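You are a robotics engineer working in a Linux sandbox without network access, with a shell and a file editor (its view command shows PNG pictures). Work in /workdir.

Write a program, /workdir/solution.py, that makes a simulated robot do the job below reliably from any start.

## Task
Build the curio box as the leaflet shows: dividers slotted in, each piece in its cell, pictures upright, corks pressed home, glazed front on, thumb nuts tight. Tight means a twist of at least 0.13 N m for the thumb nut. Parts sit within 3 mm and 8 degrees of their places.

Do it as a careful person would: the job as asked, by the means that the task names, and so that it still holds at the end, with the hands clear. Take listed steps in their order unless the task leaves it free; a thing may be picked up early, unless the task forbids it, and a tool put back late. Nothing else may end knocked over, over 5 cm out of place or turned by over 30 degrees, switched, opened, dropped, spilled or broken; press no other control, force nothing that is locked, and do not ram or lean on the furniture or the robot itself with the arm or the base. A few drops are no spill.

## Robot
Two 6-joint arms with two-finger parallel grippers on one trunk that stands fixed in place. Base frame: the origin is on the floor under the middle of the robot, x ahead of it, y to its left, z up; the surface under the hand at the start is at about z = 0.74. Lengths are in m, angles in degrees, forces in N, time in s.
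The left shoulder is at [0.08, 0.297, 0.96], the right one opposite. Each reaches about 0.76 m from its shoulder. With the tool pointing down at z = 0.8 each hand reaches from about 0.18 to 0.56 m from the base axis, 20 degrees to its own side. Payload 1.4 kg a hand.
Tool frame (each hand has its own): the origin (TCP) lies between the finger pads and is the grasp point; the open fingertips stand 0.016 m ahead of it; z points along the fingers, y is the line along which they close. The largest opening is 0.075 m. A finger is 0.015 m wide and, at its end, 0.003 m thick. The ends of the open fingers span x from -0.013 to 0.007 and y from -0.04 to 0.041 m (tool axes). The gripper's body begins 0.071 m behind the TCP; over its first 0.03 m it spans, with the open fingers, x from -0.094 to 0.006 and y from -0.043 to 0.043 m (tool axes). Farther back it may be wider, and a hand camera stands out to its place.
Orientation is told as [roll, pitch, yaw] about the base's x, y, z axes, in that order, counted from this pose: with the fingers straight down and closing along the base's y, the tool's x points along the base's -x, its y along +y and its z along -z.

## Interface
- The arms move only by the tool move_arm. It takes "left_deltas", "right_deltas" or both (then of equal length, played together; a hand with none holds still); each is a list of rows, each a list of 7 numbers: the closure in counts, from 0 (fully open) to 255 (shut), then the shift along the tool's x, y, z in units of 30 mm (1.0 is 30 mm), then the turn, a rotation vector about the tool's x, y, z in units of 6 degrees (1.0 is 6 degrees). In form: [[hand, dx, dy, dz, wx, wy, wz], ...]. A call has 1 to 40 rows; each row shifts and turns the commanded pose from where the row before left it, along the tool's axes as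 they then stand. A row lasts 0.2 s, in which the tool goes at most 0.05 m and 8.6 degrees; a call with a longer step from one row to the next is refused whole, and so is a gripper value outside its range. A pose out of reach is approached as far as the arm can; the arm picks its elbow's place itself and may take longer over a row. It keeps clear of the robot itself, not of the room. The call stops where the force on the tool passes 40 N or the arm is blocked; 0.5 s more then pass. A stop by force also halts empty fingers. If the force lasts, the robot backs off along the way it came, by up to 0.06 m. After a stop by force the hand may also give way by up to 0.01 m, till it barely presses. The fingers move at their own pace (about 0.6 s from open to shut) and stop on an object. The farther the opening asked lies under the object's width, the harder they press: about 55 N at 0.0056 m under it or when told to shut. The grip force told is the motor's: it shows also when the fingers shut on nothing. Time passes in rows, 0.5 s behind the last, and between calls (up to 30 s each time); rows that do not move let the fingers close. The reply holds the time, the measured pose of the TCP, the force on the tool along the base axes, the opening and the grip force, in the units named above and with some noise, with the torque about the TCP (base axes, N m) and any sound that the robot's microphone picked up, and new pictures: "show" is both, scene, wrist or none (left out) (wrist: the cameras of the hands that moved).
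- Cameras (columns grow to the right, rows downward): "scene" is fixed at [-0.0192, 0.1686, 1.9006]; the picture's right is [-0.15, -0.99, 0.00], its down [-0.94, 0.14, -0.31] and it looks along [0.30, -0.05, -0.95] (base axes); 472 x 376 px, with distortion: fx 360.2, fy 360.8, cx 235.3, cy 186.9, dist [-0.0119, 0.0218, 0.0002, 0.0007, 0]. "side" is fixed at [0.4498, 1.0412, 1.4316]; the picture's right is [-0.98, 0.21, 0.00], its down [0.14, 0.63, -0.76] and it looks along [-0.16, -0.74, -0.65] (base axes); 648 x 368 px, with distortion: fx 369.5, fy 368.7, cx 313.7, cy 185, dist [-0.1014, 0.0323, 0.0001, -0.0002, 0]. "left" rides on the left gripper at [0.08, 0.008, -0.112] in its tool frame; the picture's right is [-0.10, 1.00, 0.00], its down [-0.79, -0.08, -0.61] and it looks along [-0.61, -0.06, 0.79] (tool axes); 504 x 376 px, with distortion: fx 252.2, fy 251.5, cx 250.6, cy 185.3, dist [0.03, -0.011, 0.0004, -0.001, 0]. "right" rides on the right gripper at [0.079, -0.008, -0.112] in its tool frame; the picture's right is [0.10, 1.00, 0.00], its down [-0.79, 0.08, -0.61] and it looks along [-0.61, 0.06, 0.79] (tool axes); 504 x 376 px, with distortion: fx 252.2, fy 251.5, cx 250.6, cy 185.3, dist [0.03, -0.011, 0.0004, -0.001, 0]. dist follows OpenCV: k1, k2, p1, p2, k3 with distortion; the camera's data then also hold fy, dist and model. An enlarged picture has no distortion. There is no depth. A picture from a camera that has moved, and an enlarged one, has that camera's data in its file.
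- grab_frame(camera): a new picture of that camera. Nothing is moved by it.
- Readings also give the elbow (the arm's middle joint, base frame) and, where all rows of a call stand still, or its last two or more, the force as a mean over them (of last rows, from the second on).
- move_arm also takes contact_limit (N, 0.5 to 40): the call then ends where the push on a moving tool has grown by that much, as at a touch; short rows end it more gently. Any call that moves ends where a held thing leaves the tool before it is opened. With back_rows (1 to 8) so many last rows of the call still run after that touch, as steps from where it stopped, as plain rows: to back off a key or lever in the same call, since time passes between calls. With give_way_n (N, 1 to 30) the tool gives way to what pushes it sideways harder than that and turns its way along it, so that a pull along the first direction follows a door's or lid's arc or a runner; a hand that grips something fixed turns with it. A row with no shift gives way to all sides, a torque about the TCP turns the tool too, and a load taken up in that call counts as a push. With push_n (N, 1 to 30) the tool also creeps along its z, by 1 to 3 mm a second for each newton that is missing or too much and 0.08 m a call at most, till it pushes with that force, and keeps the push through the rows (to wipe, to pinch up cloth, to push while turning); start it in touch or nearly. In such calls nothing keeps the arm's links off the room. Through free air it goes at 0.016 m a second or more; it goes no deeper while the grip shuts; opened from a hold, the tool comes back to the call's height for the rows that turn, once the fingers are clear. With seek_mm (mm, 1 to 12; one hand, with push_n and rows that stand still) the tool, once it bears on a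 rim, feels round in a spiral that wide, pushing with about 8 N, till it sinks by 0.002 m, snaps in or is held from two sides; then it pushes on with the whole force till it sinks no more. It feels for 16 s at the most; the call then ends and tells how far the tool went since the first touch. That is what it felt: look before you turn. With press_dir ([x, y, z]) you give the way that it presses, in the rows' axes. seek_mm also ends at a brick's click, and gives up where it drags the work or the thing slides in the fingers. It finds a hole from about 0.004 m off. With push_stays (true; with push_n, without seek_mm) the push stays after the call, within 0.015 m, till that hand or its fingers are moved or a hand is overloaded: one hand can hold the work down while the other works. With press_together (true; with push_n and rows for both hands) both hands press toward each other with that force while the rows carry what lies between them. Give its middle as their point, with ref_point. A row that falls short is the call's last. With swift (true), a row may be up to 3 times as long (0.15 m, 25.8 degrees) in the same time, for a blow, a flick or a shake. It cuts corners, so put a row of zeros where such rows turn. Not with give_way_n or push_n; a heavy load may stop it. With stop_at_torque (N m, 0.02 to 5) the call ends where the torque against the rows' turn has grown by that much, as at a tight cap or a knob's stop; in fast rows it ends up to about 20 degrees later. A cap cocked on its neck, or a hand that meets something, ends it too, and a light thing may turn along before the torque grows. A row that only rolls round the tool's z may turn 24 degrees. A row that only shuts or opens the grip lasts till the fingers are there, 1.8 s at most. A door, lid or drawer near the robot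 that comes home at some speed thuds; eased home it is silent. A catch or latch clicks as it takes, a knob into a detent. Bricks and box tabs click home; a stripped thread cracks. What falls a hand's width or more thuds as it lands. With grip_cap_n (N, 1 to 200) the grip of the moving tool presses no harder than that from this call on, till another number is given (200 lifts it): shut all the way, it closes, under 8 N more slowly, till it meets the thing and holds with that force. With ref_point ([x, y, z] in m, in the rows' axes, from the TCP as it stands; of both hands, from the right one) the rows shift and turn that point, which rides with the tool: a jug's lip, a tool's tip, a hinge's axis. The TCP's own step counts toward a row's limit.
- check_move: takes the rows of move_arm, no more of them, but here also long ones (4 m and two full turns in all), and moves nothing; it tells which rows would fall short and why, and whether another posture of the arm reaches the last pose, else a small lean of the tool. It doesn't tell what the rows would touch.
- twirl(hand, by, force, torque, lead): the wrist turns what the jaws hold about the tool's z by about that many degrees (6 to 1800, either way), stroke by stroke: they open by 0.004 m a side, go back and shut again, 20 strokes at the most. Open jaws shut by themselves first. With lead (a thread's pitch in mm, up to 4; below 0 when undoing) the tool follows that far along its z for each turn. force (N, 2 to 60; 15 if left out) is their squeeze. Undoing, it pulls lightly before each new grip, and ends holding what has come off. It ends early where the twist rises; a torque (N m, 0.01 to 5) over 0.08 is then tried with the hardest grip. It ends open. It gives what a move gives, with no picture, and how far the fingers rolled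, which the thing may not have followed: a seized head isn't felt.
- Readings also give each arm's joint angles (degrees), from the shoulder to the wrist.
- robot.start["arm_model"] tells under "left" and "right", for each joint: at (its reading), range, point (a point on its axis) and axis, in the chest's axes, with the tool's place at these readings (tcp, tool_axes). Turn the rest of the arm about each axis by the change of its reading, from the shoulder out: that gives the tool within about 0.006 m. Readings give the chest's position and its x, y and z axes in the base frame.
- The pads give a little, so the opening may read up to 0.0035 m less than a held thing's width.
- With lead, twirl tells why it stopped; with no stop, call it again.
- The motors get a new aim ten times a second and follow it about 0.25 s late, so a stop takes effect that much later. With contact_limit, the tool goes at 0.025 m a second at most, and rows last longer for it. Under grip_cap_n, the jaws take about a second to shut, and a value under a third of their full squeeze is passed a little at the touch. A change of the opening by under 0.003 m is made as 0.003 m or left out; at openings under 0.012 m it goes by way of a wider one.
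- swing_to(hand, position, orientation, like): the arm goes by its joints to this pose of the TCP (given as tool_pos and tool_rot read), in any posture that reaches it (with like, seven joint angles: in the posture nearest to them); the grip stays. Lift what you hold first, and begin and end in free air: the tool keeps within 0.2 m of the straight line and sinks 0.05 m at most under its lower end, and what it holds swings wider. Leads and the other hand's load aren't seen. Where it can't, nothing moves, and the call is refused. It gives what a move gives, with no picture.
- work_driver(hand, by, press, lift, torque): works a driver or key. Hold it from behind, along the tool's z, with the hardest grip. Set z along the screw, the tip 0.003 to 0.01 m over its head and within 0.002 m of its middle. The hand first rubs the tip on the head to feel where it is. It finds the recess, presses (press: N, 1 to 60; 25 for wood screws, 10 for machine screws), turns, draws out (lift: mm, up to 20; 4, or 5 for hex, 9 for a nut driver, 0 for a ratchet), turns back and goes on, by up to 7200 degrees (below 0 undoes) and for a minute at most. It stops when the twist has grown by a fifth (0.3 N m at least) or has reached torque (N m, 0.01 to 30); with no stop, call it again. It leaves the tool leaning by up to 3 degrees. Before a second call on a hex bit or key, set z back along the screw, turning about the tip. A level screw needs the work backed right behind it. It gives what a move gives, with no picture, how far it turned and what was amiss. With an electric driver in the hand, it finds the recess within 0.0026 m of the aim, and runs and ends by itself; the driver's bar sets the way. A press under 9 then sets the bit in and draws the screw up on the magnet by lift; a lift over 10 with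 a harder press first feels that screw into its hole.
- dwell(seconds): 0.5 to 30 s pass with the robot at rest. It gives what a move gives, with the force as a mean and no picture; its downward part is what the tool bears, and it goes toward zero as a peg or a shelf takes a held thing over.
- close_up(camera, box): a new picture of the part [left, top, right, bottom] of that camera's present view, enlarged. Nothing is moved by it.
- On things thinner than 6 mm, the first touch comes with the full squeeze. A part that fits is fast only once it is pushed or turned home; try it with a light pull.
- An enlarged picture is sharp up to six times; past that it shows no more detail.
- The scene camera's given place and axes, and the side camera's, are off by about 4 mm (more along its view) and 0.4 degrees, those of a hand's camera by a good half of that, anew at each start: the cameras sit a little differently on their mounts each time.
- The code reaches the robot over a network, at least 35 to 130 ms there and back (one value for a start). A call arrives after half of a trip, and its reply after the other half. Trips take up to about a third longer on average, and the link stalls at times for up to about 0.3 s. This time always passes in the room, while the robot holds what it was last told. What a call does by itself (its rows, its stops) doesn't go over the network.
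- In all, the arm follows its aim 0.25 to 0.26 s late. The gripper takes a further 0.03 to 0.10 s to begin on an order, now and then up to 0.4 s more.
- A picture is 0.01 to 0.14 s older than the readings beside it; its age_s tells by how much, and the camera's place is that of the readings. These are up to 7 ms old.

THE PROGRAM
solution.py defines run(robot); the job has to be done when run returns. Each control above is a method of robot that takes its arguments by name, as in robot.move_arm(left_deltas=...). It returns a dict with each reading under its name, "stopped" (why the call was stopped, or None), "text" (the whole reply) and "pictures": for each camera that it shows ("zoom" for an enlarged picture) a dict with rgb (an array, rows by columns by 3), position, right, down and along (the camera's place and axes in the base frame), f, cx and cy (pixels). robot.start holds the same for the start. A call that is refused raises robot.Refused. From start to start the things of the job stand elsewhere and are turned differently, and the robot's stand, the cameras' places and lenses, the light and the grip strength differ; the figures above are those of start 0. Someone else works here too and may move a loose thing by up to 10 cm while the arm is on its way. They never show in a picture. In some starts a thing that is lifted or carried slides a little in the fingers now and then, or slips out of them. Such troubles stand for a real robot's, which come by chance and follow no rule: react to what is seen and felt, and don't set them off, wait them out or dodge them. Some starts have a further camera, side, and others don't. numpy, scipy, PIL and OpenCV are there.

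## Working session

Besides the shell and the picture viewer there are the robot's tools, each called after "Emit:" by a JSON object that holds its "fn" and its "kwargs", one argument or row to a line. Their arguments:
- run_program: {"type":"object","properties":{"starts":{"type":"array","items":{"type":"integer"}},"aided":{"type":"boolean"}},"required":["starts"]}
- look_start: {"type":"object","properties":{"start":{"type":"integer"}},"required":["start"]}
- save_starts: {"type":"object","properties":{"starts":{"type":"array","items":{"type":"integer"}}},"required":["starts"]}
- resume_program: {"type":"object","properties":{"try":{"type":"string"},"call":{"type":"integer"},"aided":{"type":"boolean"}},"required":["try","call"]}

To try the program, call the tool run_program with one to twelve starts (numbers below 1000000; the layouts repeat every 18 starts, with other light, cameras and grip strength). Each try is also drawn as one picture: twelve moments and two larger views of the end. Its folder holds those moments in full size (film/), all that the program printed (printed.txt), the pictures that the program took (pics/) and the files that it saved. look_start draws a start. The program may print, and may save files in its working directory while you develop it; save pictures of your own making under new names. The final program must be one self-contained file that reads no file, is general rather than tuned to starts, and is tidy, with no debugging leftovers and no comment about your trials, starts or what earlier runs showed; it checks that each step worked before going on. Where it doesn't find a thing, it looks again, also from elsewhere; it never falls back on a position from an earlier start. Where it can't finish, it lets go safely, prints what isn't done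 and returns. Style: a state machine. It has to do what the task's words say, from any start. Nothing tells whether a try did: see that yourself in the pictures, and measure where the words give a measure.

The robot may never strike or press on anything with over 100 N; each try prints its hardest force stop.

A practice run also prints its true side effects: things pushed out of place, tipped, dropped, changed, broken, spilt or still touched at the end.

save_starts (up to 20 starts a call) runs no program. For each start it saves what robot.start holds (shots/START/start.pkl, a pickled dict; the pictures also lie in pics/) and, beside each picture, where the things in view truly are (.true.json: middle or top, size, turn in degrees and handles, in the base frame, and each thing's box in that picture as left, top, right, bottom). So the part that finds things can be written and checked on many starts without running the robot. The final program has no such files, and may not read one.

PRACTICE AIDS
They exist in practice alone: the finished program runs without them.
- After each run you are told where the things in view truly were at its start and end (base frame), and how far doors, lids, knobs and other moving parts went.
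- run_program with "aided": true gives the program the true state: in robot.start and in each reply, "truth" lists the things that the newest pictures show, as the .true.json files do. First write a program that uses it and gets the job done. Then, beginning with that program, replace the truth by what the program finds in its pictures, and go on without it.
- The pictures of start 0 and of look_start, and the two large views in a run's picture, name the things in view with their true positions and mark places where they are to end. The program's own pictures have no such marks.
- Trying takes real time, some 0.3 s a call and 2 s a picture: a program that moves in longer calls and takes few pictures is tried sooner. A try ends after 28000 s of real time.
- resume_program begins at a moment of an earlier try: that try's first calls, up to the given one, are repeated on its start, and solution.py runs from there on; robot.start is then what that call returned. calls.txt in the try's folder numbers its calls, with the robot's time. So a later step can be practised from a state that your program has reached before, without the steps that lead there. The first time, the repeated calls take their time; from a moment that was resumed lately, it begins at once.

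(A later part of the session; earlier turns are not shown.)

```bash
cd /workdir; cat src/pb*.py
```

```text
# ---------------------------------------------------------------------------------------------
# The job

PARKED = {side: np.array([sign * 80, 5, 94, 72, 0, 0]) * DEG for side, sign in zip(SIDES, (1, -1))}


def calibration_views(arm, case, terrain, count):
    """Joint readings, as different as can be, at which the hand's camera shows the case."""
    views = []
    for yaw, lean, bank, distance, x in itertools.product((0, -35, 35, -70, 70), (20, 0, 40), (0, -20, 20),
                                                          (0.22, 0.19, 0.26), (0, -0.06, 0.06)):
        axes = pointing(bearing(arm.side, case[:3, 3]) + yaw * DEG, lean * DEG, bank * DEG)
        pose = looking_at(arm, apply(case, [x, 0, 0.02]), axes, distance)
        q = arm.angles(pose)
        if slack(q) > 4 * DEG and terrain.clearance(body_points(arm, q) - UP * 0.03, 12):
            views.append(q)
    chosen = views[:1]
    while len(chosen) < min(count, len(views)):
        chosen.append(max(views, key=lambda q: norm((chosen - q) * [3, 2, 1.5, 1, 1, 0.6]).min()))
    return chosen


def learn_from_view(arm, known):
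    """Takes the case and the fingers in the hand's picture into the calibration, which has had `known` such views."""
    calibration, picture, best = arm.calibration, arm.picture(), None
    for roll in (0, -3, 3, -6, 6) if known < 3 else (0,):
        start = picture.pose @ at(yaw=roll * DEG) @ inv(picture.pose) @ calibration.case()
        fit = Fit([picture], start, CASE, [TABLE, arm.hand()], [0.02] * 3 + [0.1] * 3, axes=arm.pose,
                  reach=56 if known < 2 else 30, rounds=(8, 6, 4, 3, 2, 2))
        best = fit if best is None or fit.score > best.score else best
        if best.score > 0.75:
            break
    note("  view", known, best.score, best.count, inv(arm.pose) @ best.pose @ inv(calibration.case()) @ arm.pose)  #D
    keep("view", picture, best, [TABLE, arm.hand()], best.score < 0.65)  #D
    if best.score < 0.65 or not calibration.update(arm.side, arm.q, best, calibration.case, [0.5 * MM] * 3 + [0.1 * DEG] * 3):
        return False
    picture.pose, ends, roots = arm.camera, finger_models(75, FINGER), finger_models(75)
    fit = Fit([picture], arm.pose, ends[:6] + ends[8:14], [TABLE, (arm.pose, roots[6:8] + roots[14:] + [PALM])],
              [0.004] * 3 + [0.002] * 3, reach=0 if known else 12)
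    note("  fingers", fit.score, inv(arm.pose) @ fit.pose)  #D
    if fit.score > 0.6:
        calibration.update(arm.side, arm.q, fit, lambda state: calibration.tool(arm.side, arm.q, state),
                           [0.3 * MM] * 3 + [5 * DEG] * 3)
    return True


class Job:
    """The state machine. Each state does one step, checks it, and returns the next state.

    `part` is the part in work, `route` its way, and `held` its pose in the tool's frame while it is in the jaws.
    """
    TRIES = 10

    def __init__(self, robot):
        self.robot, self.bench, self.calibration = robot, Bench(robot), Calibration()
        self.arms = [Arm(robot, side, self.calibration) for side in SIDES]
        self.part, self.route, self.held, self.origin, self.calibrated = self.bench.parts[0], None, None, None, False

    def run(self):
        state = self.survey
        state = resumed(self, state)  #D
        while state:
            try:
                entered(self, state)  #D
                state = state()
            except (Trouble, self.robot.Refused) as trouble:
                print(f"{self.part.name}: {trouble}")
                note("TROUBLE", self.part.name, str(trouble))  #D
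                state = self.retry(self.recover) if state != self.finish else None
            except Exception:  #D
                state = crashed(self)  #D
        undone = [part.name for part in self.bench.parts if not part.done]
        print("Not done: " + ", ".join(undone) if undone else "The curio box is built.")

    def retry(self, state, count=1):
        """Counts a try at the part in work, and leads on to this state while tries are left."""
        self.part.tries += count
        return state if self.part.tries <= self.TRIES else self.finish

    def other(self, arm):
        return self.arms[arm is self.arms[0]]

    def swing(self, arm, q):
        waypoints = plan_swing(arm, q, self.bench.terrain(), self.other(arm))
        if waypoints is None:
            raise Trouble(f"the {arm.side} arm has no free way")
        arm.swing(*waypoints, pause=2)

    def go(self, arm, pose):
        self.swing(arm, arm.angles(pose))

    def park(self, *arms):
        for arm in sorted(arms, key=lambda arm: -arm.pose[2, 3]):
            if np.abs(arm.q - PARKED[arm.side]).max() > 8 * DEG:
                self.swing(arm, PARKED[arm.side])
            if not arm.in_step:
                arm.get_in_step()

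    def look_from(self, arm, pose):
        self.park(self.other(arm))
        arm.jaws(0.075)
        self.go(arm, pose)

    def take_hold(self):
        """Comes down on the part and shuts the jaws on it."""
        part, route, arm = self.part, self.route, self.route.arm
        self.origin = part.pose @ route.touch
        arm.settle(raised(self.origin, 0.027), 1.5 * MM, 3 * MM)
        arm.nudge(self.origin, pause=1)
        arm.settle(self.origin, 1.2 * MM)
        note("  at grip", inv(self.origin) @ arm.pose, arm.force)  #D
        arm.jaws(0, grip_cap_n=40 if part.small else 200)
        note("  shut", arm.width / MM, arm.reply[arm.side + "_finger_force"], inv(self.origin) @ arm.pose, arm.force)  #D
        if not self.holds() or arm.width > part.width(route.grip) + 3 * MM:
            raise Trouble("the jaws haven't shut on it")

    def holds(self):
        return self.route.arm.width > max(self.part.width(self.route.grip) - 5 * MM, MM)

    def let_go(self, pose, opening=16 * MM):
        """Opens the jaws on a part that stands at this pose, and draws the hand up."""
        arm = self.route.arm
        arm.send([blend(arm.command, arm.reading, 0.7)])
        arm.jaws(max(arm.width + RELEASE + MM, opening))
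        self.part.pose, self.held, arm.load = pose, None, NO_LOAD
        arm.line(raised(arm.pose, 0.06))

    def follow_case(self, before):
        """Keeps the route's end in the case, which stood at `before`."""
        if self.bench.in_case(self.bench.case @ inv(before) @ self.route.end):
            self.route = self.route._replace(end=self.bench.case @ inv(before) @ self.route.end)

    # The states

    def survey(self):
        self.park(*self.arms)
        self.bench.survey(self.arms)
        if not self.calibrated:
            return self.calibrate
        return self.search if self.bench.missing() else self.choose

    def calibrate(self):
        bench = self.bench
        self.calibration.loosen_case(6 * MM, bench.case)
        for arm in self.arms:
            self.park(self.other(arm))
            known = 0
            for q in calibration_views(arm, bench.case, bench.terrain(), 12):
                if known < 7:
                    self.swing(arm, q)
                    known += learn_from_view(arm, known)
            if known < 4:
                raise Trouble(f"the {arm.side} camera doesn't show the case")
        note("calibrated", inv(bench.case) @ self.calibration.case(), self.calibration.state[:20] / MM, self.calibration.state[20:40] / MM)  #D
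        bench.move_all(self.calibration.case() @ inv(bench.case))
        self.calibrated = True
        return self.search if bench.missing() else self.choose

    def search(self):
        """Looks with the hands' cameras for the parts that the scene camera doesn't show."""
        bench = self.bench
        for points in bench.blind_spots():
            wanted = [part for part in bench.missing() if part.small]
            for arm, pose in viewpoints(self.arms, points, bench.terrain())[:1] if wanted else ():
                self.look_from(arm, pose)
                picture = arm.picture()
                area = points[:, :2].mean(0) + np.array([[-0.15], [0.15]])
                view = Overview([picture], area, [PLATE, arm.hand(), (bench.leaflet, LEAFLET)])
                view.keep_to(bench.mat)
                view.hide(bench.bodies() + [(part.pose, FRONT_PANE) for part in bench.others() if part.kind == "front"], 3)
                note("  search", points.mean(0) / MM, len(points))  #D
                keep("search", picture)  #D
                bench.assign(view, wanted)
        if bench.missing():
            bench.empty.clear()
        return self.choose

    def choose(self):
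        """Takes up the next part of the leaflet, and of several like pieces the one that is easiest to get."""
        bench = self.bench
        waiting = [part for part in bench.parts if not part.done]
        if not waiting:
            return self.finish
        part = waiting[0]
        if part.name == "short divider":
            part = max((twin for twin in waiting if twin.name == part.name), key=lambda twin: gap_xy(bench.case @ twin.goal, bench.rack))
        self.part = part
        if part.placed:
            return self.press if part.kind == "cork" else self.screw
        pieces = [twin for twin in waiting if twin.name == part.name and twin.pose is not None]
        if not pieces or bench.disturbed():
            return self.retry(self.survey)
        stages, routes = bench.stages(part), {}
        for piece in pieces:
            router = Router(self.arms, part, bench.case @ part.goal, bench.terrain(piece))
            route = router.best(piece.pose, stages)
            if route is None and part.small and not any(routes.values()):
                route = plan_drag(self.arms, part, piece.pose, router)
            note("  route", piece.pose[:2, 3] / MM, route and (route.cost, route.deed, route.arm.side, np.arccos(-route.grip[2, 2]) / DEG, route.grip[0, 3] / MM, np.arcsin(route.touch[2, 1]) / DEG, route.end[:2, 3] / MM))  #D
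            routes[piece] = route
        stock, handle = [piece for piece in pieces if piece in bench.stock()], None
        if stock and (astray(bench.rack, bench.home) or not all(routes.values())):
            handle = min(bench.stock(), key=lambda piece: piece.pose[0, 3])
            if not any(route for piece, route in routes.items() if piece is not handle):
                shift = plan_shift(self.arms, bench, handle, [piece for piece in stock if piece is not handle] or stock)
                note("  shift", shift and (shift.cost, inv(bench.home) @ shift.end @ inv(handle.pose) @ bench.rack, np.arcsin(shift.touch[2, 1]) / DEG))  #D
                if shift:
                    self.part, self.route = handle, shift
                    return self.approach
        options = [(route.cost - 20 * bench.in_case(piece.pose) + 50 * (route.deed == "drag" or piece is handle), route, piece)
                   for piece, route in routes.items() if route]
        if not options:
            print(f"{part.name}: it is out of reach")
            return self.retry(self.survey, 3)
        _, self.route, piece = min(options, key=lambda option: option[0])
        part.pose, piece.pose = piece.pose, part.pose
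        return self.approach

    def approach(self):
        """Brings the hand over the part and measures it."""
        part, route, arm, expected = self.part, self.route, self.route.arm, self.part.pose
        self.park(self.other(arm))
        arm.jaws(0 if route.deed == "drag" else part.opening(route.touch), grip_cap_n=200)
        self.go(arm, raised(expected @ route.touch, 0.07 if route.deed == "drag" else HOVER))
        found = self.bench.locate(arm, part)
        if found is None:
            self.bench.empty.append(expected)
            part.pose = None if part.small else expected
            return self.retry(self.survey)
        if found is not part or gap_yaw(part.pose, expected) > 12 * DEG or slack(arm.angles(part.pose @ route.touch)) < DEG:
            return self.retry(self.choose)
        return {"drag": self.drag, "shift": self.shift}.get(route.deed, self.grip)

    def drag(self):
        """Draws a far part nearer, with a light touch on its far edge."""
        part, arm = self.part, self.route.arm
        start, way = part.pose @ self.route.touch, (self.route.end - part.pose)[:3, 3] * [1, 1, 0]
        note("  true", true_at(part.name, part.pose, self.robot))  #D
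        arm.line(raised(start, 0.02))
        arm.settle(raised(start, 0.008), MM, 2 * MM)
        note("  at drag", inv(start) @ arm.pose, arm.force)  #D
        press = CONFIG.get("press", {}).get(start_number(), 3)
        arm.swing(*(arm.leaning(arm.angles(start), FINGERTIP, -UP * force) for force in np.linspace(0, press, 5)), pause=2)
        note("  touch", (arm.pose[:3, 3] - start[:3, 3]) / MM, arm.force, true_at(part.name, part.pose, self.robot))  #D
        before = arm.pose
        for share in np.arange(1, 4) / 3:
            arm.swing(*(arm.leaning(arm.angles(shifted(start, way * s)), FINGERTIP, -UP * press) for s in np.linspace(share - 1 / 3, share, 5)[1:]))
            note("  pulled", (arm.pose[:3, 3] - start[:3, 3]) / MM, arm.force, true_at(part.name, part.pose, self.robot))  #D
            keep("pull", arm.picture())  #D
        part.pose = levelled(shifted(part.pose, arm.pose[:3, 3] - before[:3, 3]))
        arm.line(raised(arm.pose, 0.01), raised(arm.pose, 0.06), step=15 * MM)
        note("  dragged", true_at(part.name, part.pose, self.robot))  #D
        return self.retry(self.choose)

    def shift(self):
        """Slides the rack over the mat, holding it by one of its dividers."""
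        bench, part, route, arm = self.bench, self.part, self.route, self.route.arm
        seat, end = inv(bench.rack) @ part.pose, route.end @ route.touch
        end = shifted(end, (route.end - end @ inv(route.grip))[:3, 3] * [1, 1, 0] + 2 * MM * UP)
        self.take_hold()
        note("  rack truth", true_rack(self.robot))  #D
        arm.line(end, step=8 * MM, turn=2 * DEG)
        arm.settle(end, 2 * MM, 4 * MM, 3)
        note("  shifted", inv(end) @ arm.pose, arm.force, arm.width / MM, true_rack(self.robot))  #D
        bench.move_rack(levelled(arm.pose @ inv(route.grip) @ inv(seat)))
        self.let_go(part.pose, 24 * MM)
        if not bench.find_rack(arm.picture(), [arm.hand()]):
            raise Trouble("the rack isn't where it was put")
        note("  rack truth", true_rack(self.robot))  #D
        return self.retry(self.choose)

    def grip(self):
        """Takes the part, lifts it and measures how it sits in the fingers."""
        bench, part, route, arm = self.bench, self.part, self.route, self.route.arm
        racked = part in bench.stock()
        self.take_hold()
        held = inv(arm.pose) @ part.pose
        if part.kind != "front":
            held = frame(rot(np.cross(held[:3, :3] @ route.grip[:3, 1], [0, 1, 0]))) @ held
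        held[1, 3] -= apply(held, part.middle)[1]
        self.held, part.pose, arm.load = held, None, apply(held, part.outline)
        if part.small:
            self.measure_held([0.002, 0.0005, 0.002, 0.01, 0.004, 0.01], (-4, -2, 2, 4))
        arm.line(raised(self.origin, HOVER + 0.012), step=10 * MM)
        if part.small:
            self.measure_held([0.001, 0.0005, 0.001, 0.01, 0.004, 0.01], ())
        if not self.holds():
            raise Trouble("it hasn't come along")
        if racked and not bench.find_rack(arm.picture(), [arm.hand(), (arm.pose @ self.held, part.bulk)]):
            note("  RACK NOT SEEN", true_rack(self.robot))  #D
        return self.carry()

    def carry(self):
        return self.put_down if self.route.deed == "stage" and self.part.small else self.insert

    def measure_held(self, sigma, depths):
        arm = self.route.arm
        fit = self.bench.close_fit(arm, arm.picture(), arm.pose, self.part, arm.pose @ self.held, sigma, depths=depths)
        note("  held", fit.score, fit.count, inv(arm.pose) @ fit.pose @ inv(self.held), "ideal", inv(arm.pose) @ fit.pose @ self.route.grip)  #D
        if fit.score > 0.45:
            self.held = inv(arm.pose) @ fit.pose

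    def put_down(self):
        """Sets the part on the mat, from where it is taken again with another grip or by the other hand."""
        arm = self.route.arm
        target = self.route.end @ inv(self.held)
        self.go(arm, raised(target, HOVER))
        arm.settle(raised(target, 0.012), 2 * MM, 3 * MM)
        arm.settle(raised(target, -0.003), 2 * MM, MM, 4)
        note("  down", inv(target) @ arm.pose, arm.force)  #D
        self.let_go(levelled(arm.pose @ self.held))
        return self.retry(self.choose)

    def insert(self):
        """Brings the part over its place and feeds it in."""
        bench, part, route, arm = self.bench, self.part, self.route, self.route.arm
        helper = None if part.small else self.other(arm)
        self.go(arm, raised(route.end, max(0.065, part.entry - part.goal[2, 3] + 0.04)) @ inv(self.held))
        tool, before = bench.sight(arm, [(arm.pose @ self.held, part.bulk)])[1], bench.case
        note("  over", inv(tool) @ arm.pose, bench.score)  #D
        if gap_xy(tool, arm.pose) > 5 * MM:
            bench.follow_case(arm, tool)
            self.follow_case(before)
        insertion = Insertion(bench, arm, helper, part, self.held, self.route.end)
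        if helper:
            stand = insertion.helper_pose(bench.terrain())
            if stand is None:
                insertion.helper = None
            else:
                helper.jaws(0.075)
                self.go(helper, stand)
        insertion.look(wide=True)
        seated = insertion.slot_in() if part.kind == "divider" else insertion.drop_in()
        self.held = insertion.held
        if not seated:
            raise Trouble("it doesn't go in")
        if part.kind == "nut":
            return self.start_nut
        self.let_go(insertion.goal)
        return self.check if route.deed == "insert" else self.retry(self.choose)

    def check(self):
        """Looks whether the part has stayed in its place, from a second side if it doesn't seem so."""
        bench, part = self.bench, self.part
        goal = bench.case @ part.goal

        def home(pose):
            return pose is not None and norm(apply(pose, part.points) - apply(goal, part.points)).max() < 3.5 * MM

        pose = bench.in_place(self.route.arm, part)
        note("  true", true_of(part.name, part.pose))  #D
        if not home(pose):
            top = apply(goal, part.points[part.points[:, 2] > part.points[:, 2].max() - MM])
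            for arm, stand in viewpoints(self.arms, raised(np.eye(4), 0.003)[:3, 3] + top, bench.terrain())[:1]:
                self.look_from(arm, stand)
                pose = bench.in_place(arm, part)
        if not home(pose):
            part.pose = pose
            raise Trouble("it isn't in its place")
        part.pose, part.placed, part.done = goal, True, part.kind != "cork"
        return self.choose

    def press(self):
        """Presses a cork home."""
        bench, cork = self.bench, self.part
        top, terrain, options = apply(cork.pose, [0, 0, 0.016]), bench.terrain(), []
        for arm, lean, yaw in itertools.product(self.arms, (15, 25, 35), (0, -25, 25)):
            axes = pointing(bearing(arm.side, top) + yaw * DEG, lean * DEG)
            pose = frame(axes, top - axes @ FINGERTIP)
            options.append((strain(arm, raised(pose, 0.004), 0, terrain) + 0.2 * lean + 0.1 * abs(yaw) + (arm is not self.route.arm), arm, pose))
        cost, arm, pose = min(options, key=lambda option: option[0])
        note("  press with", cost, arm.side, np.arccos(-pose[2, 2]) / DEG, arm.angles(pose) / DEG)  #D
        if cost == np.inf:
            raise Trouble("no hand gets at it")
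        self.park(self.other(arm))
        arm.jaws(0, grip_cap_n=200)
        self.go(arm, raised(pose, HOVER))
        if not press_cork(bench, arm, pose):
            raise Trouble("it hasn't gone home")
        cork.goal = at(*cork.goal[:2, 3], CORK_HOME * MM)
        cork.pose, cork.done = bench.case @ cork.goal, True
        return self.choose

    def start_nut(self):
        """Gives a nut its first turn before the jaws let go of it."""
        bench, nut, arm = self.bench, self.part, self.route.arm
        self.held, arm.load, nut.pose, nut.placed = None, NO_LOAD, bench.case @ nut.goal, True
        bench.follow_case(arm, bench.sight(arm)[1])
        screwing = Screwing(bench, arm, nut, self.route.grip)
        screwing.turn()
        screwing.back()
        return self.tighten(screwing)

    def screw(self):
        """Comes back to a nut that is on its stud."""
        arm = self.route.arm
        screwing = Screwing(self.bench, arm, self.part, self.route.grip)
        start = screwing.tool_at(0)
        self.park(self.other(arm))
        arm.jaws(NUT_OPENING)
        self.go(arm, raised(start, HOVER))
        arm.line(raised(start, 0.012))
        arm.settle(start)
        return self.tighten(screwing)

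    def tighten(self, screwing):
        nut, arm, unseen = self.part, screwing.arm, 0
        for _ in range(int(3600 * DEG / screwing.angle)):
            unseen = 0 if screwing.measure() else unseen + 1
            if unseen > 3:
                nut.pose, nut.placed = None, False
                raise Trouble("it isn't seen on its stud")
            if screwing.turn():
                arm.jaws(NUT_OPENING)
                arm.line(raised(arm.pose, 0.05))
                nut.goal = at(*nut.goal[:2, 3], NUT_SEATED * MM)
                nut.pose, nut.done = self.bench.case @ nut.goal, True
                return self.choose
            screwing.back()
        raise Trouble("it doesn't get tight")

    def recover(self):
        """Draws the hands up. A part that is still held goes on its way; else the bench is surveyed anew."""
        for arm in self.arms:
            holding = self.held is not None and arm is self.route.arm
            if holding and not self.holds():
                self.held, arm.load, holding = None, NO_LOAD, False
            if arm.pose[2, 3] < TABLE_Z + 0.11:
                if not holding:
                    arm.jaws(min(arm.width + 0.012, 0.075))
                arm.line(raised(arm.pose, 0.05))
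        if self.held is None:
            return self.survey
        self.park(*self.arms)
        before = self.bench.case
        self.bench.find_case(self.bench.scene(), [PLATE] + [arm_body(arm) for arm in self.arms])
        self.follow_case(before)
        return self.carry()

    def finish(self):
        """Puts back what is still held, and takes the hands clear."""
        if self.held is not None:
            self.go(self.route.arm, raised(self.origin, HOVER))
            self.route.arm.settle(raised(self.origin, 0.015))
            self.route.arm.settle(self.origin, 1.5 * MM, tries=3)
            self.let_go(self.route.arm.pose @ self.held)
        self.park(*self.arms)


def run(robot):
    robot = Logged(robot)  #D
    Job(robot).run()
```

```bash
cd /workdir; cat src/p8*.py src/pa*.py
```

```text
# ---------------------------------------------------------------------------------------------
# What is known of the bench

class Bench:
    """The poses of the case, the rack, the leaflet and the parts, and the ways to measure them."""

    def __init__(self, robot):
        self.robot, self.parts = robot, kit()
        self.case = self.rack = self.home = self.leaflet = self.mat = self.spaces = self.unseen = None
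        self.fix, self.empty = np.eye(4), []

    def missing(self):
        return [part for part in self.parts if part.pose is None]

    def others(self, but=None):
        return [part for part in self.parts if part is not but and part.pose is not None]

    def stock(self):
        """The dividers in the rack."""
        return [part for part in self.others() if part.kind == "divider"
                and (np.abs((inv(self.rack) @ part.pose)[:2, 3]) < [0.15, 0.048]).all()]

    def bodies(self, but=None, rack=True):
        parts = [part for part in self.others(but) if rack or part not in self.stock()]
        return [(self.case, CASE)] + [(self.rack, RACK)] * rack + [(part.pose, part.bulk) for part in parts]

    def terrain(self, but=None, rack=True):
        if self.leaflet is None:
            return Terrain([])
        return Terrain(self.bodies(but, rack), self.leaflet, max(self.mat[:, 0].max(), self.leaflet[0, 3] + 0.19) + 0.01)

    def marks(self):
        """The case with the large parts that are built in."""
        return CASE + [Posed(part.goal, solid) for part in self.parts if part.placed and not part.small
                       for solid in part.solids]

    def in_case(self, pose):
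        return (np.abs((inv(self.case) @ pose)[:2, 3]) < [0.135, 0.072]).all()

    def rack_marks(self):
        """The rack with the dividers that are in it."""
        return RACK + [Posed(inv(self.rack) @ part.pose, solid) for part in self.stock() for solid in part.solids]

    def move_case(self, pose):
        for part in self.others() if self.case is not None else ():
            if self.in_case(part.pose):
                part.pose = pose @ inv(self.case) @ part.pose
        self.case = pose

    def move_rack(self, pose):
        if self.rack is None:
            self.rack = self.home = pose
            for part, (_, (x, y)) in zip(self.parts, RACK_SLOTS):
                part.pose = pose @ at(x * MM, y * MM, 5 * MM)
        for part in self.stock():
            part.pose = pose @ inv(self.rack) @ part.pose
        self.rack = pose

    def move_all(self, change):
        """Corrects all that the scene camera has told."""
        self.fix, self.case, self.rack, self.home, self.leaflet = (
            change @ pose for pose in (self.fix, self.case, self.rack, self.home, self.leaflet))
        self.mat, self.spaces, self.unseen = (apply(change, points) for points in (self.mat, self.spaces, self.unseen))
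        for part in self.others():
            part.pose = change @ part.pose

    def scene(self):
        picture = Picture(self.robot.grab_frame(camera="scene")["pictures"]["scene"])
        picture.pose = self.fix @ picture.told
        return picture

    def find_case(self, whole, hiding):
        """Finds the case in the scene picture. The first time, its size also tells the camera's true height."""
        view = Overview([whole], BENCH, hiding)
        view.keep_to(view.outline())
        contents = [Posed(part.goal, solid) for part in self.parts if part.placed and part.small for solid in part.solids]
        likeness, pose = view.find_large(self.marks() + contents, self.case)
        zoom = close_up(self.robot, "scene", whole, apply(pose, block_hull((-160, 160), (-95, 95), (0, 60)).corners()))
        fit = Fit([zoom], pose, self.marks(), [TABLE, (pose, contents)],
                  [0.005, 0.005, 0.01 if self.case is None else 1e-4, 1e-3, 1e-3, 0.03], reach=12)
        note("find_case", likeness, fit.score, inv(pose) @ fit.pose, inv(pose if self.case is None else self.case) @ fit.pose)  #D
        if likeness < 0.5 or fit.score < 0.35:
            raise Trouble("the case isn't found")
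        if self.case is None:
            self.fix = levelled(fit.pose) @ inv(fit.pose)
            whole.pose = self.fix @ whole.told
        self.move_case(levelled(fit.pose))

    def survey(self, arms):
        """Finds everything that the scene camera shows."""
        whole, hiding = self.scene(), [PLATE] + [arm_body(arm) for arm in arms]
        self.find_case(whole, hiding)
        view = Overview(scan(self.robot, whole, BENCH), BENCH, hiding)
        self.mat = view.outline()
        inland = cv2.erode(view.keep_to(self.mat), np.ones((21, 21)), borderValue=0) > 0
        self.spaces = view.points[::20, ::20][inland[::20, ::20]]
        view.hide([(self.case, self.marks())])
        likeness, rack = view.find_large(FULL_RACK if self.rack is None else self.rack_marks(), self.rack)
        if likeness < 0.5:
            raise Trouble("the rack isn't found")
        self.move_rack(rack)
        view.hide([(rack, FULL_RACK)], 3)
        front = next(part for part in self.parts if part.kind == "front")
        if not front.placed:
            likeness, pose = view.find_large(FRONT)
            front.pose = pose if likeness > 0.5 else None
            view.hide([(pose, FRONT_PANE)] * (likeness > 0.5), 3)
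        if self.leaflet is None:
            self.leaflet = view.find_large(LEAFLET, on_table(0, 0), 1)[1]
        view.hide([(self.leaflet, LEAFLET)], 3)
        self.unseen = view.points[::10, ::10][(inland & ~view.seen)[::10, ::10]]
        self.assign(view, [part for part in self.parts if part.small and not part.placed])

    def assign(self, view, parts):
        """Shares out the spots in a view among these parts. A part whose place is hidden stays where it was."""
        spots = [spot for spot in view.find_small({part.name: part.solids for part in parts})
                 if all(gap_xy(pose, max(spot.values(), key=lambda match: match[0])[1]) > 0.012 for pose in self.empty)]
        scores = np.full((len(parts), len(spots) + len(parts)), 0.58)
        for row, part in zip(scores, parts):
            row[:len(spots)] = [likeness + 0.06 * (part.pose is not None and gap_xy(part.pose, pose) < 0.02)
                                for likeness, pose in (spot[part.name] for spot in spots)]
        for part, column in zip(parts, linear_sum_assignment(scores, maximize=True)[1]):
            if column < len(spots):
                part.pose = spots[column][part.name][1]
                if part.kind == "block":
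                    picture = min(view.pictures[1:] or view.pictures,
                                  key=lambda tile: np.abs(tile.pixels(part.pose[:3, 3]) / tile.size - 0.5).max())
                    part.pose = read_block(picture, part.pose, part.name)[1]
            elif part.pose is not None and view.share(view.seen, apply(part.pose, part.middle)) > 0.7:
                part.pose = None
        note("assign", len(spots), [p.name for p in parts if p.pose is None], np.sort(scores.max(1))[:3])  #D

    def disturbed(self):
        """Whether the scene picture shows bare mat where something should be."""
        view = Overview([self.scene()], BENCH)
        points = [apply(part.pose, part.middle) for part in self.others() if part.small]
        points += [apply(self.case, [x, y, 0.02]) for x in (-0.12, 0.12) for y in (-0.055, 0.055)]
        points += [apply(self.rack, [x, y, 0.012]) for x in (-0.135, 0.135) for y in (-0.03, 0.03)]
        points += [apply(part.pose, [x, y, 0.006]) for part in self.others() if part.kind == "front"
                   for x in (-0.133, 0.133) for y in (-0.07, 0.07)]
        shares = [view.share(view.bare, point) for point in points]
        if max(shares) > 0.4: note("disturbed", max(shares), points[int(np.argmax(shares))] / MM)  #D
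        return max(shares) > 0.65

    def sight(self, arm, hiding=()):
        """A picture of the hand's camera and the tool's pose, both set right by the case that the picture shows."""
        picture = arm.picture()
        scenery = [TABLE, arm.hand(), *hiding] + [(part.pose, part.bulk) for part in self.parts if part.placed and part.small]
        best = None
        for reach in (9, 26):
            fit = Fit([picture], self.case, self.marks(), scenery, np.array([0.004] * 3 + [0.01] * 3) * reach / 9,
                      axes=arm.pose, reach=reach, rounds=(4, 3, 2, 2))
            best = fit if best is None or fit.score > best.score + 0.05 else best
            if best.score > 0.55:
                break
        self.score = best.score, best.count  #D
        if best.score < 0.45: keep("sight", picture, best, scenery)  #D
        if best.score < 0.3:
            raise Trouble("the hand's camera doesn't show the case where it was")
        fix = self.case @ inv(best.pose)
        picture.pose = fix @ picture.pose
        return picture, fix @ arm.pose

    def follow_case(self, arm, tool, share=1.0):
        """Moves the case toward where the arm's readings put it, given the tool's pose from a sight."""
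        self.move_case(blend(self.case, levelled(frame(self.case[:3, :3], (arm.pose @ inv(tool) @ self.case)[:3, 3])), share))

    def close_fit(self, arm, picture, tool, part, pose, sigma, axes=None, scenery=(), depths=(-4, -2, 2, 4)):
        """Fits a small part to a close-up. `sigma` holds in the tool's axes unless others are given."""
        zoom = close_up(self.robot, arm.side, picture, part.around(pose, 1.3))
        middle, scenery = apply(pose, part.middle), [arm.hand(tool, 1.0), *scenery]
        variants = [shifted(pose, unit(middle - zoom.pose[:3, 3]) * depth * MM) for depth in depths]
        fit = Fit([zoom], pose, part.bulk, scenery, sigma, axes=frame(tool[:3, :3] if axes is None else axes, middle),
                  reach=24, blind=True, rounds=(5, 4, 3, 2), variants=variants)
        keep("close", zoom, fit, scenery, fit.score < 0.5)  #D
        return fit

    def find_rack(self, picture, hiding):
        """Measures the rack in a picture of a hand's camera. Tells whether it shows it standing on the mat."""
        around = [self.rack @ at(x * MM, y * MM, 0, turn * DEG)
                  for x in (-14, 0, 14) for y in range(-18, 19, 6) for turn in range(-6, 7, 3)]
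        fits = []
        for reach, variants in ((14, ()), (8, around)):
            if not fits or fits[0].score < 0.55:
                fits.append(Fit([picture], self.rack, self.rack_marks(), [TABLE, *hiding], [0.01, 0.01, 0.001, 0.002, 0.002, 0.05],
                                reach=reach, variants=variants))
        fit = max(fits, key=lambda fit: fit.score)
        note("  rack", [fit.score for fit in fits], fit.count, inv(self.rack) @ fit.pose, "home", inv(self.home) @ fit.pose)  #D
        keep("rack", picture, fit, [TABLE, *hiding], fit.score < 0.6)  #D
        if fit.score > 0.35:
            self.move_rack(fit.pose)
        return fit.score > 0.35

    def locate(self, arm, part):
        """Measures a part under the hand. Returns the part that it turns out to be, or None where there is none."""
        picture = arm.picture()
        if part.small:
            view = Overview([picture], part.pose[:2, 3] + np.array([[-0.09], [0.09]]), [arm.hand()])
            rivals = [rival for rival in self.parts if rival.kind == part.kind and not rival.placed]
            matches = {rival: view.match(part.pose, rival.solids, 0.016) for rival in [part] + rivals}
            note("  locate", part.name, {r.name: m[0] for r, m in matches.items()}, inv(part.pose) @ matches[part][1])  #D
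            if matches[part][0] < 0.6: keep("locate", picture)  #D
            if max(likeness for likeness, _ in matches.values()) < 0.5:
                return None
            if part.kind == "block":
                zoom = close_up(self.robot, arm.side, picture, part.around(matches[part][1], 1.6))
                matches = {rival: read_block(zoom, matches[part][1], rival.name) for rival in rivals}
                note("  read", {r.name: m[0] for r, m in matches.items()}, inv(part.pose) @ matches[part][1])  #D
                if max(likeness for likeness, _ in matches.values()) < 0.5:
                    return None
            found = max(matches, key=lambda rival: matches[rival][0] + 0.03 * (rival is part))
            part.pose, found.pose = found.pose, matches[found][1]
            part = found
        elif part in self.stock() and not self.find_rack(picture, [arm.hand()]):
            return None
        yaw = 1e-4 if part.turns is ROUND else 0.03
        scenery = [TABLE, arm.hand()] + self.bodies(part)
        fit = Fit([picture], part.pose, part.solids, scenery,
                  [0.002 if part.kind == "divider" else 0.006, 0.006, 0.001, 0.002, 0.002, yaw], reach=16 if part.kind == "front" else 6)
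        note("  hover", fit.score, fit.count, inv(part.pose) @ fit.pose)  #D
        keep("hover", picture, fit, scenery, fit.score < 0.5)  #D
        if fit.score > 0.4:
            part.pose = fit.pose
        elif not part.small:
            return None
        if part.small:
            fit = self.close_fit(arm, picture, arm.pose, part, part.pose, [0.003] * 3 + [0.002, 0.002, yaw], np.eye(3))
            note("  close", fit.score, fit.count, inv(part.pose) @ fit.pose)  #D
            if fit.score > 0.5:
                part.pose = fit.pose
        return part

    def in_place(self, arm, part):
        """Where the hand's camera shows a part that should be in its place; None where it doesn't show it there."""
        picture, tool = self.sight(arm)
        goal = self.case @ part.goal
        if part.small:
            fit = self.close_fit(arm, picture, tool, part, goal, [0.002] * 3 + [0.02, 0.02, 0.02 if part.kind == "block" else 1e-4],
                                 np.eye(3), self.bodies(part), ())
        else:
            scenery = [TABLE, arm.hand(tool)] + self.bodies(part)
            fit = Fit([picture], goal, part.solids, scenery, [0.001, 0.001, 0.003, 0.01, 0.02, 0.005], reach=5)
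            keep("check", picture, fit, scenery, fit.score < 0.5)  #D
        note("  offset", fit.score, fit.count, inv(goal) @ fit.pose, self.score)  #D
        return fit.pose if fit.score > 0.3 else None

    def blind_spots(self):
        """Groups of points on the free mat that the scene camera hasn't shown, the largest first."""
        terrain = self.terrain()
        points, groups = np.array([point for point in self.unseen if terrain.clearance(point[None] - 8 * MM * UP, 4)]), []
        while len(points) > 3:
            near = norm(points[:, None] - points) < 0.09
            near = near[near.sum(1).argmax()]
            groups.append(points[near][::1 + near.sum() // 12])
            points = points[~near]
        return groups

    def stages(self, part):
        """Places to put a part down on its way: free slots for a short divider, free spots on the mat for a small part."""
        if part.name == "short divider":
            return [self.case @ twin.goal for twin in self.parts if twin.name == part.name and twin is not part
                    and not any(gap_xy(other.pose, self.case @ twin.goal) < 0.01 for other in self.others() if other.name == part.name)]
        terrain, spots = self.terrain(), []
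        disc = np.array([[r * np.cos(a), r * np.sin(a), 0.002] for r in (0.008, 0.02, 0.032) for a in ROUND])
        for x, y, _ in sorted(self.spaces, key=lambda space: norm(space[:2] - [0.33, 0])) if part.small else ():
            if len(spots) < 20 and terrain.clearance(apply(on_table(x, y), disc), 7):
                spots.append(on_table(x, y))
        return [spot @ at(yaw=yaw) for spot in spots for yaw in (ROUND[::2] if part.kind == "block" else [0])]


# ---------------------------------------------------------------------------------------------
# Pressing a cork and screwing a nut

def press_cork(bench, arm, target):
    """Presses with the shut fingertips, which `target` sets on the cork. Tells whether the cork has gone home."""
    bias = np.zeros(6)
    arm.line(raised(target, 0.016))
    for gain in (1.0, 0.7, 0.5):
        arm.come_down(raised(target, 0.005), bias)
        bias += (arm.angles(raised(target, 0.005)) - arm.angles(bench.sight(arm)[1])) * gain

    def bear(forces, pause):
        arm.swing(*(arm.leaning(arm.angles(target) + bias, FINGERTIP, -UP * force) for force in forces), pause=pause)

    def height_under(*forces):
        bear(forces, 2)
        tool = bench.sight(arm)[1]
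        note("  press", forces[-1], (apply(inv(target), apply(tool, FINGERTIP)) - FINGERTIP) / MM, (apply(tool, FINGERTIP)[2] - TABLE_Z) / MM, arm.force, bench.score, true_of("cork", tool))  #D
        return (apply(tool, FINGERTIP)[2] - TABLE_Z) / MM

    snaps, before = arm.heard, height_under(0, 3, 6, 8)
    bear((12, 16, 20, 23, 26, 28), 3)
    note("  pressed", arm.force)  #D
    after = height_under(22, 16, 10, 6)
    arm.line(raised(target, 0.01), raised(target, HOVER))
    note("  snaps", arm.heard - snaps)  #D
    return arm.heard > snaps or after < min(before - 0.9, CORK_HOME + 17.5) or after < CORK_HOME + 16.6


class Screwing:
    """Screws a nut down in strokes. Each goes clockwise through `angle` from the tool's pose `start`."""
    PITCH, NEAR, STEP, TIGHT = 0.8, 1.4, 6 * DEG, 0.2

    def __init__(self, bench, arm, nut, grip):
        cost, start, self.angle = stroke(arm, nut.pose, grip, bench.terrain(nut))
        note("  stroke", cost, self.angle / DEG, inv(start) @ arm.pose)  #D
        if cost == np.inf:
            raise Trouble("there is no room to turn it")
        self.bench, self.arm, self.nut, self.start = bench, arm, nut, inv(nut.pose) @ start
        self.height, self.bias, self.free = NUT_CAUGHT, np.zeros(6), []

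    def nut_at(self, lift=0.0):
        return raised(self.bench.case @ self.nut.goal, (self.height + lift - NUT_CAUGHT) * MM)

    def tool_at(self, angle, lift=0.0):
        return self.nut_at(lift) @ at(yaw=-angle) @ self.start

    def arc(self, first, last, lift, bias):
        angles = np.linspace(first, last, int(abs(last - first) / (7.5 * DEG)) + 2)[1:]
        return [self.arm.angles(self.tool_at(angle, lift)) + bias for angle in angles]

    def back(self):
        """Opens the jaws and turns back."""
        self.arm.jaws(NUT_OPENING)
        self.arm.swing(*self.arc(self.angle, 0, 2, self.bias), *self.arc(0, 0, 0, self.bias))

    def measure(self):
        """Measures the nut's height and how far the open jaws are off it. Tells whether the nut is seen on its stud."""
        bench, arm = self.bench, self.arm
        picture, tool = bench.sight(arm)
        fit = bench.close_fit(arm, picture, tool, self.nut, self.nut_at(), [0.0005, 0.0005, 0.003] + [0.002] * 3, np.eye(3), depths=())
        note("  nut", self.height, (fit.pose[2, 3] - TABLE_Z) / MM, fit.score, inv(self.nut_at()) @ fit.pose, "tool", inv(self.tool_at(0)) @ tool, bench.score)  #D
        seen = fit.score > 0.45 and gap_xy(fit.pose, self.nut_at()) < 2.5 * MM
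        if seen:
            self.height = np.clip((self.height + (fit.pose[2, 3] - TABLE_Z) / MM) / 2, NUT_SEATED - 0.5, NUT_CAUGHT + 0.5)
        self.bias += (arm.angles(self.tool_at(0)) - arm.angles(tool)) * 0.5
        lack = inv(tool) @ self.tool_at(0)
        bench.follow_case(arm, tool, 0.3)
        if norm(lack[:3, 3]) > 3 * MM:
            arm.nudge(arm.pose @ lack)
        return seen

    def turn(self):
        """One stroke with the hardest grip, in small steps once the nut is nearly down. Tells whether it is tight."""
        arm, twists = self.arm, []
        arm.jaws(0, grip_cap_n=200)
        if not 14 * MM < arm.width < 22 * MM:
            raise Trouble("the jaws have missed the nut")
        steps = int(self.angle / self.STEP) if self.height < NUT_SEATED + self.NEAR else 2
        for first, last in itertools.pairwise(np.linspace(0, self.angle, steps + 1)):
            arm.swing(*self.arc(first, last, -2, 0))
            twists.append(arm.torque[2])
            if steps > 2 and len(twists) > 1 and np.mean(twists[-2:]) > np.median(self.free or [0.06]) + self.TIGHT:
                note("  tight", np.array(twists) * 100, self.free)  #D
                return True
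        note("  twists", np.array(twists) * 100, arm.force, arm.width / MM)  #D
        self.free += twists * (steps == 2)
        self.height = max(self.height - self.PITCH * self.angle / (2 * np.pi), NUT_SEATED - 0.5)
        return False
```

```bash
cd /workdir; cat dev/hooks.py; for s in 3 7; do echo "=== $s"; grep -n -E "TEXT|TROUBLE|route|STATE|^\[" runs/039_start$s/log.txt | cut -c1-260 | head -70; done
```

```text
# ---- development hooks (never in the final program)
import os, re, pickle, time, traceback, json, resource
np.set_printoptions(precision=1, suppress=True, linewidth=400)
DEV = dict(log=None, n=0, t=0.0, kept=0, truth={}, job=None, state='')
def _fmt(a):
    if isinstance(a, np.ndarray) and a.shape == (4, 4):
        v = untwist(a); return '[' + ' '.join(f'{x:.1f}' for x in v[:3] / MM) + ' | ' + ' '.join(f'{x:.1f}' for x in v[3:] / DEG) + ']'
    if isinstance(a, np.ndarray):
        return '[' + ' '.join(f'{x:.1f}' for x in a.ravel()) + ']'
    if isinstance(a, (float, np.floating)): return f'{a:.2f}'
    if isinstance(a, (tuple, list)): return '(' + ' '.join(map(_fmt, a)) + ')'
    if isinstance(a, dict): return '{' + ', '.join(f'{k}: {_fmt(v)}' for k, v in a.items()) + '}'
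    return str(a)
def note(*a):
    if DEV['log'] is None: DEV['log'] = open('log.txt', 'w', 1)
    print(' '.join(map(_fmt, a)), file=DEV['log'])
def keep(tag, picture, fit=None, scenery=None, when=True):
    if not (when or CONFIG.get('all')) or DEV['kept'] > CONFIG.get('max', 250): return
    os.makedirs('k', exist_ok=True); DEV['kept'] += 1; name = f"k/{DEV['n']:04d}_{tag}"
    im = np.ascontiguousarray(picture.rgb).copy()
    if fit is not None:
        for view in fit.views:
            if view.picture is picture:
                for u, w in zip(picture.pixels(apply(fit.pose, view.points)), getattr(view, 'weight', np.zeros(len(view.points)))):
                    cv2.circle(im, (int(round(u[0] * 8)), int(round(u[1] * 8))), 7, (255, 0, 0) if w > .3 else (0, 0, 255), -1, cv2.LINE_AA, 3)
    cv2.imwrite(name + '.jpg', im[..., ::-1], [cv2.IMWRITE_JPEG_QUALITY, 88])
    job = DEV['job']; d = dict(rgb=cv2.imencode('.png', picture.rgb)[1], pose=picture.pose, told=picture.told, focal=picture.focal, centre=picture.centre,
             job=snapshot(job), fit=fit and dict(pose=fit.pose, start=fit.start, axes=fit.axes, score=fit.score), scenery=[b[0] for b in scenery or ()], truth=DEV['truth'])
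    pickle.dump(d, open(name + '.pkl', 'wb'))
    if when: note('    kept', name)
def true_of(name, near):
    kind = name.split()[-1]; first = name.split()[0]; out = []
    for key, things in DEV['truth'].items():
        if kind in key and (first in key or kind == 'front'): out += things
    case = DEV['truth'].get('black curio case')
    if not out or not case or near is None: return None
    t = min(out, key=lambda t: norm(np.array(t['centre'][:2]) - near[:2, 3])); job = DEV['job']
    yaw = case[0]['yaw'] * DEG; yaw += np.pi * round(wrap(yaw_of(job.bench.case) - yaw) / np.pi)
    C = on_table(*case[0]['centre'][:2], yaw)
    return apply(inv(C), t['centre']) / MM, 'tilt', t.get('tilt'), 'yaw', wrap(t['yaw'] * DEG - yaw) / DEG, t.get('foot_top_z'), 'case', inv(job.bench.case) @ C
def true_at(name, near, robot):
    robot.grab_frame(camera=DEV['job'].route.arm.side); kind = name.split()[-1]; first = name.split()[0]
    out = [t for key, things in DEV['truth'].items() if kind in key and first in key for t in things]
    if not out: return None
    t = min(out, key=lambda t: norm(np.array(t['centre'][:2]) - near[:2, 3])); return np.array(t['centre']) / MM, t.get('tilt'), t['yaw']
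def true_rack(robot):
    robot.grab_frame(camera=DEV['job'].route.arm.side)
    return [(np.array(t['centre']) / MM - [0, 0, 740], t.get('tilt')) for key, things in DEV['truth'].items() if 'divider' in key or 'rack' in key for t in things if t['centre'][1] < -.05]
class Logged:
    def __init__(s, r):
        s.r = r; s.start = r.start; s.Refused = r.Refused; s.see(r.start)
        if r.start['time'] > 0: s.start = {**pickle.load(open('/workdir/shots/0/start.pkl', 'rb')), 'time': r.start['time']}
    def see(s, reply):
        DEV['t'] = reply.get('time', DEV['t']); T = {}
        for t in reply.get('truth') or []: T.setdefault(t['name'], []).append(t)
        DEV['truth'] = {**DEV['truth'], **T}
        for line in (reply.get('text') or '').split('\n') if 'time' in reply and DEV['n'] else ():
            if line and not line.startswith(('left_', 'right_', 'chest', 'time:', 'picture', 'truth', 'Picture', 'stops so far')) and 'allow a turn' not in line: note('    TEXT', DEV['n'], line[:260])
    def __getattr__(s, k):
        f = getattr(s.r, k)
        def g(**kw):
            DEV['n'] += 1; reply = f(**kw); s.see(reply)
            for side in SIDES:
                if side + '_deltas' in kw and k == 'move_arm':
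                    if 'calls' not in DEV: DEV['calls'] = open('moves.txt', 'w', 1)
                    arm = DEV['job'] and DEV['job'].arms[side == 'right']; rows = kw[side + '_deltas']; p = np.array(reply[side + '_tool_pos'])
                    print(DEV['n'], side[0], len(rows), f"c{rows[-1][0]:.0f}", kw.get('grip_cap_n', ''), 'p', _fmt(p / MM - [0, 0, 740]), 'lag', arm and _fmt((arm.command[:3, 3] - p) / MM + 1e-9), 'q', _fmt(np.array(reply[side + '_joint angles'])),
                          'F', _fmt(np.array(reply[side + '_ft_force'])), f"w {reply[side + '_width'] / MM:.1f} {reply[side + '_finger_force']}", file=DEV['calls'])
            return reply
        return g
def snapshot(job):
    b = job.bench; r = job.route
    return dict(n=DEV['n'], cal=dict(job.calibration.__dict__), bench={k: v for k, v in b.__dict__.items() if k not in ('robot', 'parts')},
                parts=[{k: v for k, v in p.__dict__.items() if k in PART_KEYS} for p in b.parts],
                arms=[{k: v for k, v in a.__dict__.items() if k not in ('robot', 'calibration', 'reply')} for a in job.arms],
                job={k: v for k, v in job.__dict__.items() if isinstance(v, (bool, int, float, np.ndarray, type(None))) and k != 'route'},
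                part=b.parts.index(job.part), route=r and {**r._asdict(), 'arm': job.arms.index(r.arm)}, state=DEV['state'])
PART_KEYS = ('pose', 'placed', 'done', 'tries', 'goal')
def restore(job, d):
    job.calibration.__dict__.update(d['cal']); job.bench.__dict__.update(d['bench']); job.__dict__.update(d['job'])
    for p, v in zip(job.bench.parts, d['parts']): p.__dict__.update(v)
    for a, v in zip(job.arms, d['arms']): a.__dict__.update(v)
    job.part = job.bench.parts[d['part']]; job.route = d['route'] and Route(**{**d['route'], 'arm': job.arms[d['route']['arm']]})
try: CONFIG = json.load(open('/workdir/dev/config.json'))
except Exception: CONFIG = {}
def start_number():
    m = re.search(r'start(\d+)', os.getcwd()); return m.group(1) if m else ''
def resumed(job, state):
    DEV['job'] = job
    if job.robot.start['time'] > 0:
        d = pickle.load(open(CONFIG['resume'], 'rb')); restore(job, d); DEV['n'] = d['n']; state = getattr(job, d['state'])
        for p in job.bench.parts: p.tries = 0
    return state
def entered(job, state):
    DEV['state'] = state.__name__; only = CONFIG.get('only', {}).get(start_number()) or CONFIG.get('only', {}).get('all')
    if only and state == job.choose:
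        for p in job.bench.parts:
            if not any(w in p.name for w in only): p.done = True
    note(f"== {state.__name__} {job.part.name} call {DEV['n']} t {DEV['t']:.0f} cpu {time.process_time():.0f} mem {resource.getrusage(resource.RUSAGE_SELF).ru_maxrss // 1024}")
    os.makedirs('ck', exist_ok=True); pickle.dump(snapshot(job), open(f"ck/{DEV['n']:04d}_{state.__name__}.pkl", 'wb'))
    if DEV['t'] > CONFIG.get('until', 1e9) and state != job.finish: raise SystemExit
def crashed(job):
    note('CRASH', traceback.format_exc()); print('CRASH', traceback.format_exc()[-300:]); DEV['crashes'] = DEV.get('crashes', 0) + 1
    return job.recover if DEV['crashes'] < 2 else None
=== 3
61:  route [641.5 -342.5] None
74:  route [642.7 -334.6] None
87:  route [639.5 -334.1] (8.36 insert right 40.00 -39.32 4.00 [447.7 37.2])
121:  route [586.3 -265.7] (5.83 insert right 30.00 -38.00 -0.00 [455.7 100.7])
122:  route [635.2 -418.1] (6.94 insert right 40.00 -39.57 -0.00 [455.7 100.7])
123:  route [578.4 -352.3] (5.06 insert right 30.00 -38.00 -0.00 [455.7 100.7])
164:  route [634.3 -422.1] (6.10 insert right 40.00 -39.57 -0.00 [447.7 37.2])
165:  route [584.7 -270.0] (4.83 insert right 20.00 -36.26 -0.00 [447.7 37.2])
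212:  route [635.7 -417.2] (6.12 insert right 48.00 -40.67 -0.00 [439.7 -26.3])
227:    TEXT 312 right hand out of reach, approached as far as the arm can: row 1 (row 1: the arm would meet the other arm; short by 0.016 m and 2.0 degrees)
228:TROUBLE short divider the right arm stopped: it fell short
269:    TEXT 393 right hand out of reach, approached as far as the arm can: row 2 (row 2: the arm would meet the other arm; short by 0.011 m and 0.0 degrees)
270:TROUBLE short divider the right arm stopped: it fell short
272:    TEXT 395 right hand out of reach, approached as far as the arm can: row 1 (row 1: the arm would meet the other arm; short by 0.026 m and 0.0 degrees)
273:TROUBLE short divider the right arm stopped: it fell short
275:    TEXT 397 right hand out of reach, approached as far as the arm can: row 1 (row 1: the arm would meet the other arm; short by 0.025 m and 0.0 degrees)
276:TROUBLE short divider the right arm stopped: it fell short
278:    TEXT 399 right hand out of reach, approached as far as the arm can: row 1 (row 1: the arm would meet the other arm; short by 0.025 m and 0.0 degrees)
279:TROUBLE short divider the right arm stopped: it fell short
281:    TEXT 401 right hand out of reach, approached as far as the arm can: row 1 (row 1: the arm would meet the other arm; short by 0.025 m and 0.0 degrees)
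282:TROUBLE short divider the right arm stopped: it fell short
288:  route [436.2 -25.8] (3.28 insert right 20.00 28.74 -0.00 [436.2 -25.8])
=== 7
62:  route [651.7 -133.6] None
75:  route [654.1 -143.2] (11.75 insert right 48.00 72.67 -4.00 [472.8 220.2])
115:  route [644.1 -60.6] None
116:  route [609.4 -216.8] (15.31 stage right 48.00 40.67 -0.00 [467.1 156.5])
117:  route [593.5 -131.3] (14.37 stage right 48.00 40.67 -0.00 [467.1 156.5])
150:  route [467.1 156.5] (2.42 insert left 10.00 34.41 -0.00 [478.6 284.0])
151:  route [640.2 -62.9] None
152:  route [589.7 -133.6] None
184:  route [640.2 -62.9] (16.84 stage right 48.00 40.67 -4.00 [467.1 156.5])
185:  route [589.7 -133.6] (14.34 stage right 48.00 40.67 -0.00 [467.1 156.5])
209:    TEXT 286 right hand out of reach, approached as far as the arm can: row 2 (row 2: the arm would meet the other arm; short by 0.003 m and 0.0 degrees)
210:TROUBLE short divider the right arm stopped: it fell short
235:TROUBLE short divider it doesn't go in
244:    TEXT 346 right hand out of reach, approached as far as the arm can: row 2 (row 2: the arm would meet the other arm; short by 0.005 m and 1.0 degrees)
245:TROUBLE short divider the right arm stopped: it fell short
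270:TROUBLE short divider it doesn't go in
272:    TEXT 394 right hand out of reach, approached as far as the arm can: row 2 (row 2: the arm would meet the other arm; short by 0.007 m and 0.0 degrees)
273:TROUBLE short divider the right arm stopped: it fell short
275:    TEXT 395 right hand out of reach, approached as far as the arm can: row 1 (row 1: the arm would meet the other arm; short by 0.013 m and 0.0 degrees)
276:TROUBLE short divider the right arm stopped: it fell short
278:    TEXT 396 right hand out of reach, approached as far as the arm can: row 1 (row 1: the arm would meet the other arm; short by 0.011 m and 0.0 degrees)
279:TROUBLE short divider the right arm stopped: it fell short
281:    TEXT 397 right hand out of reach, approached as far as the arm can: row 1 (row 1: the arm would meet the other arm; short by 0.012 m and 0.0 degrees)
282:TROUBLE short divider the right arm stopped: it fell short
291:    TEXT 411 right hand out of reach, approached as far as the arm can: row 3 (row 3: the arm would meet the other arm; short by 0.005 m and 0.0 degrees)
292:TROUBLE short divider the right arm stopped: it fell short
301:    TEXT 425 right hand out of reach, approached as far as the arm can: row 3 (row 3: the arm would meet the other arm; short by 0.003 m and 0.0 degrees)
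302:TROUBLE short divider the right arm stopped: it fell short
311:    TEXT 439 right hand out of reach, approached as far as the arm can: row 3 (row 3: the arm would meet the other arm; short by 0.005 m and 1.0 degrees)
312:TROUBLE short divider the right arm stopped: it fell short
```

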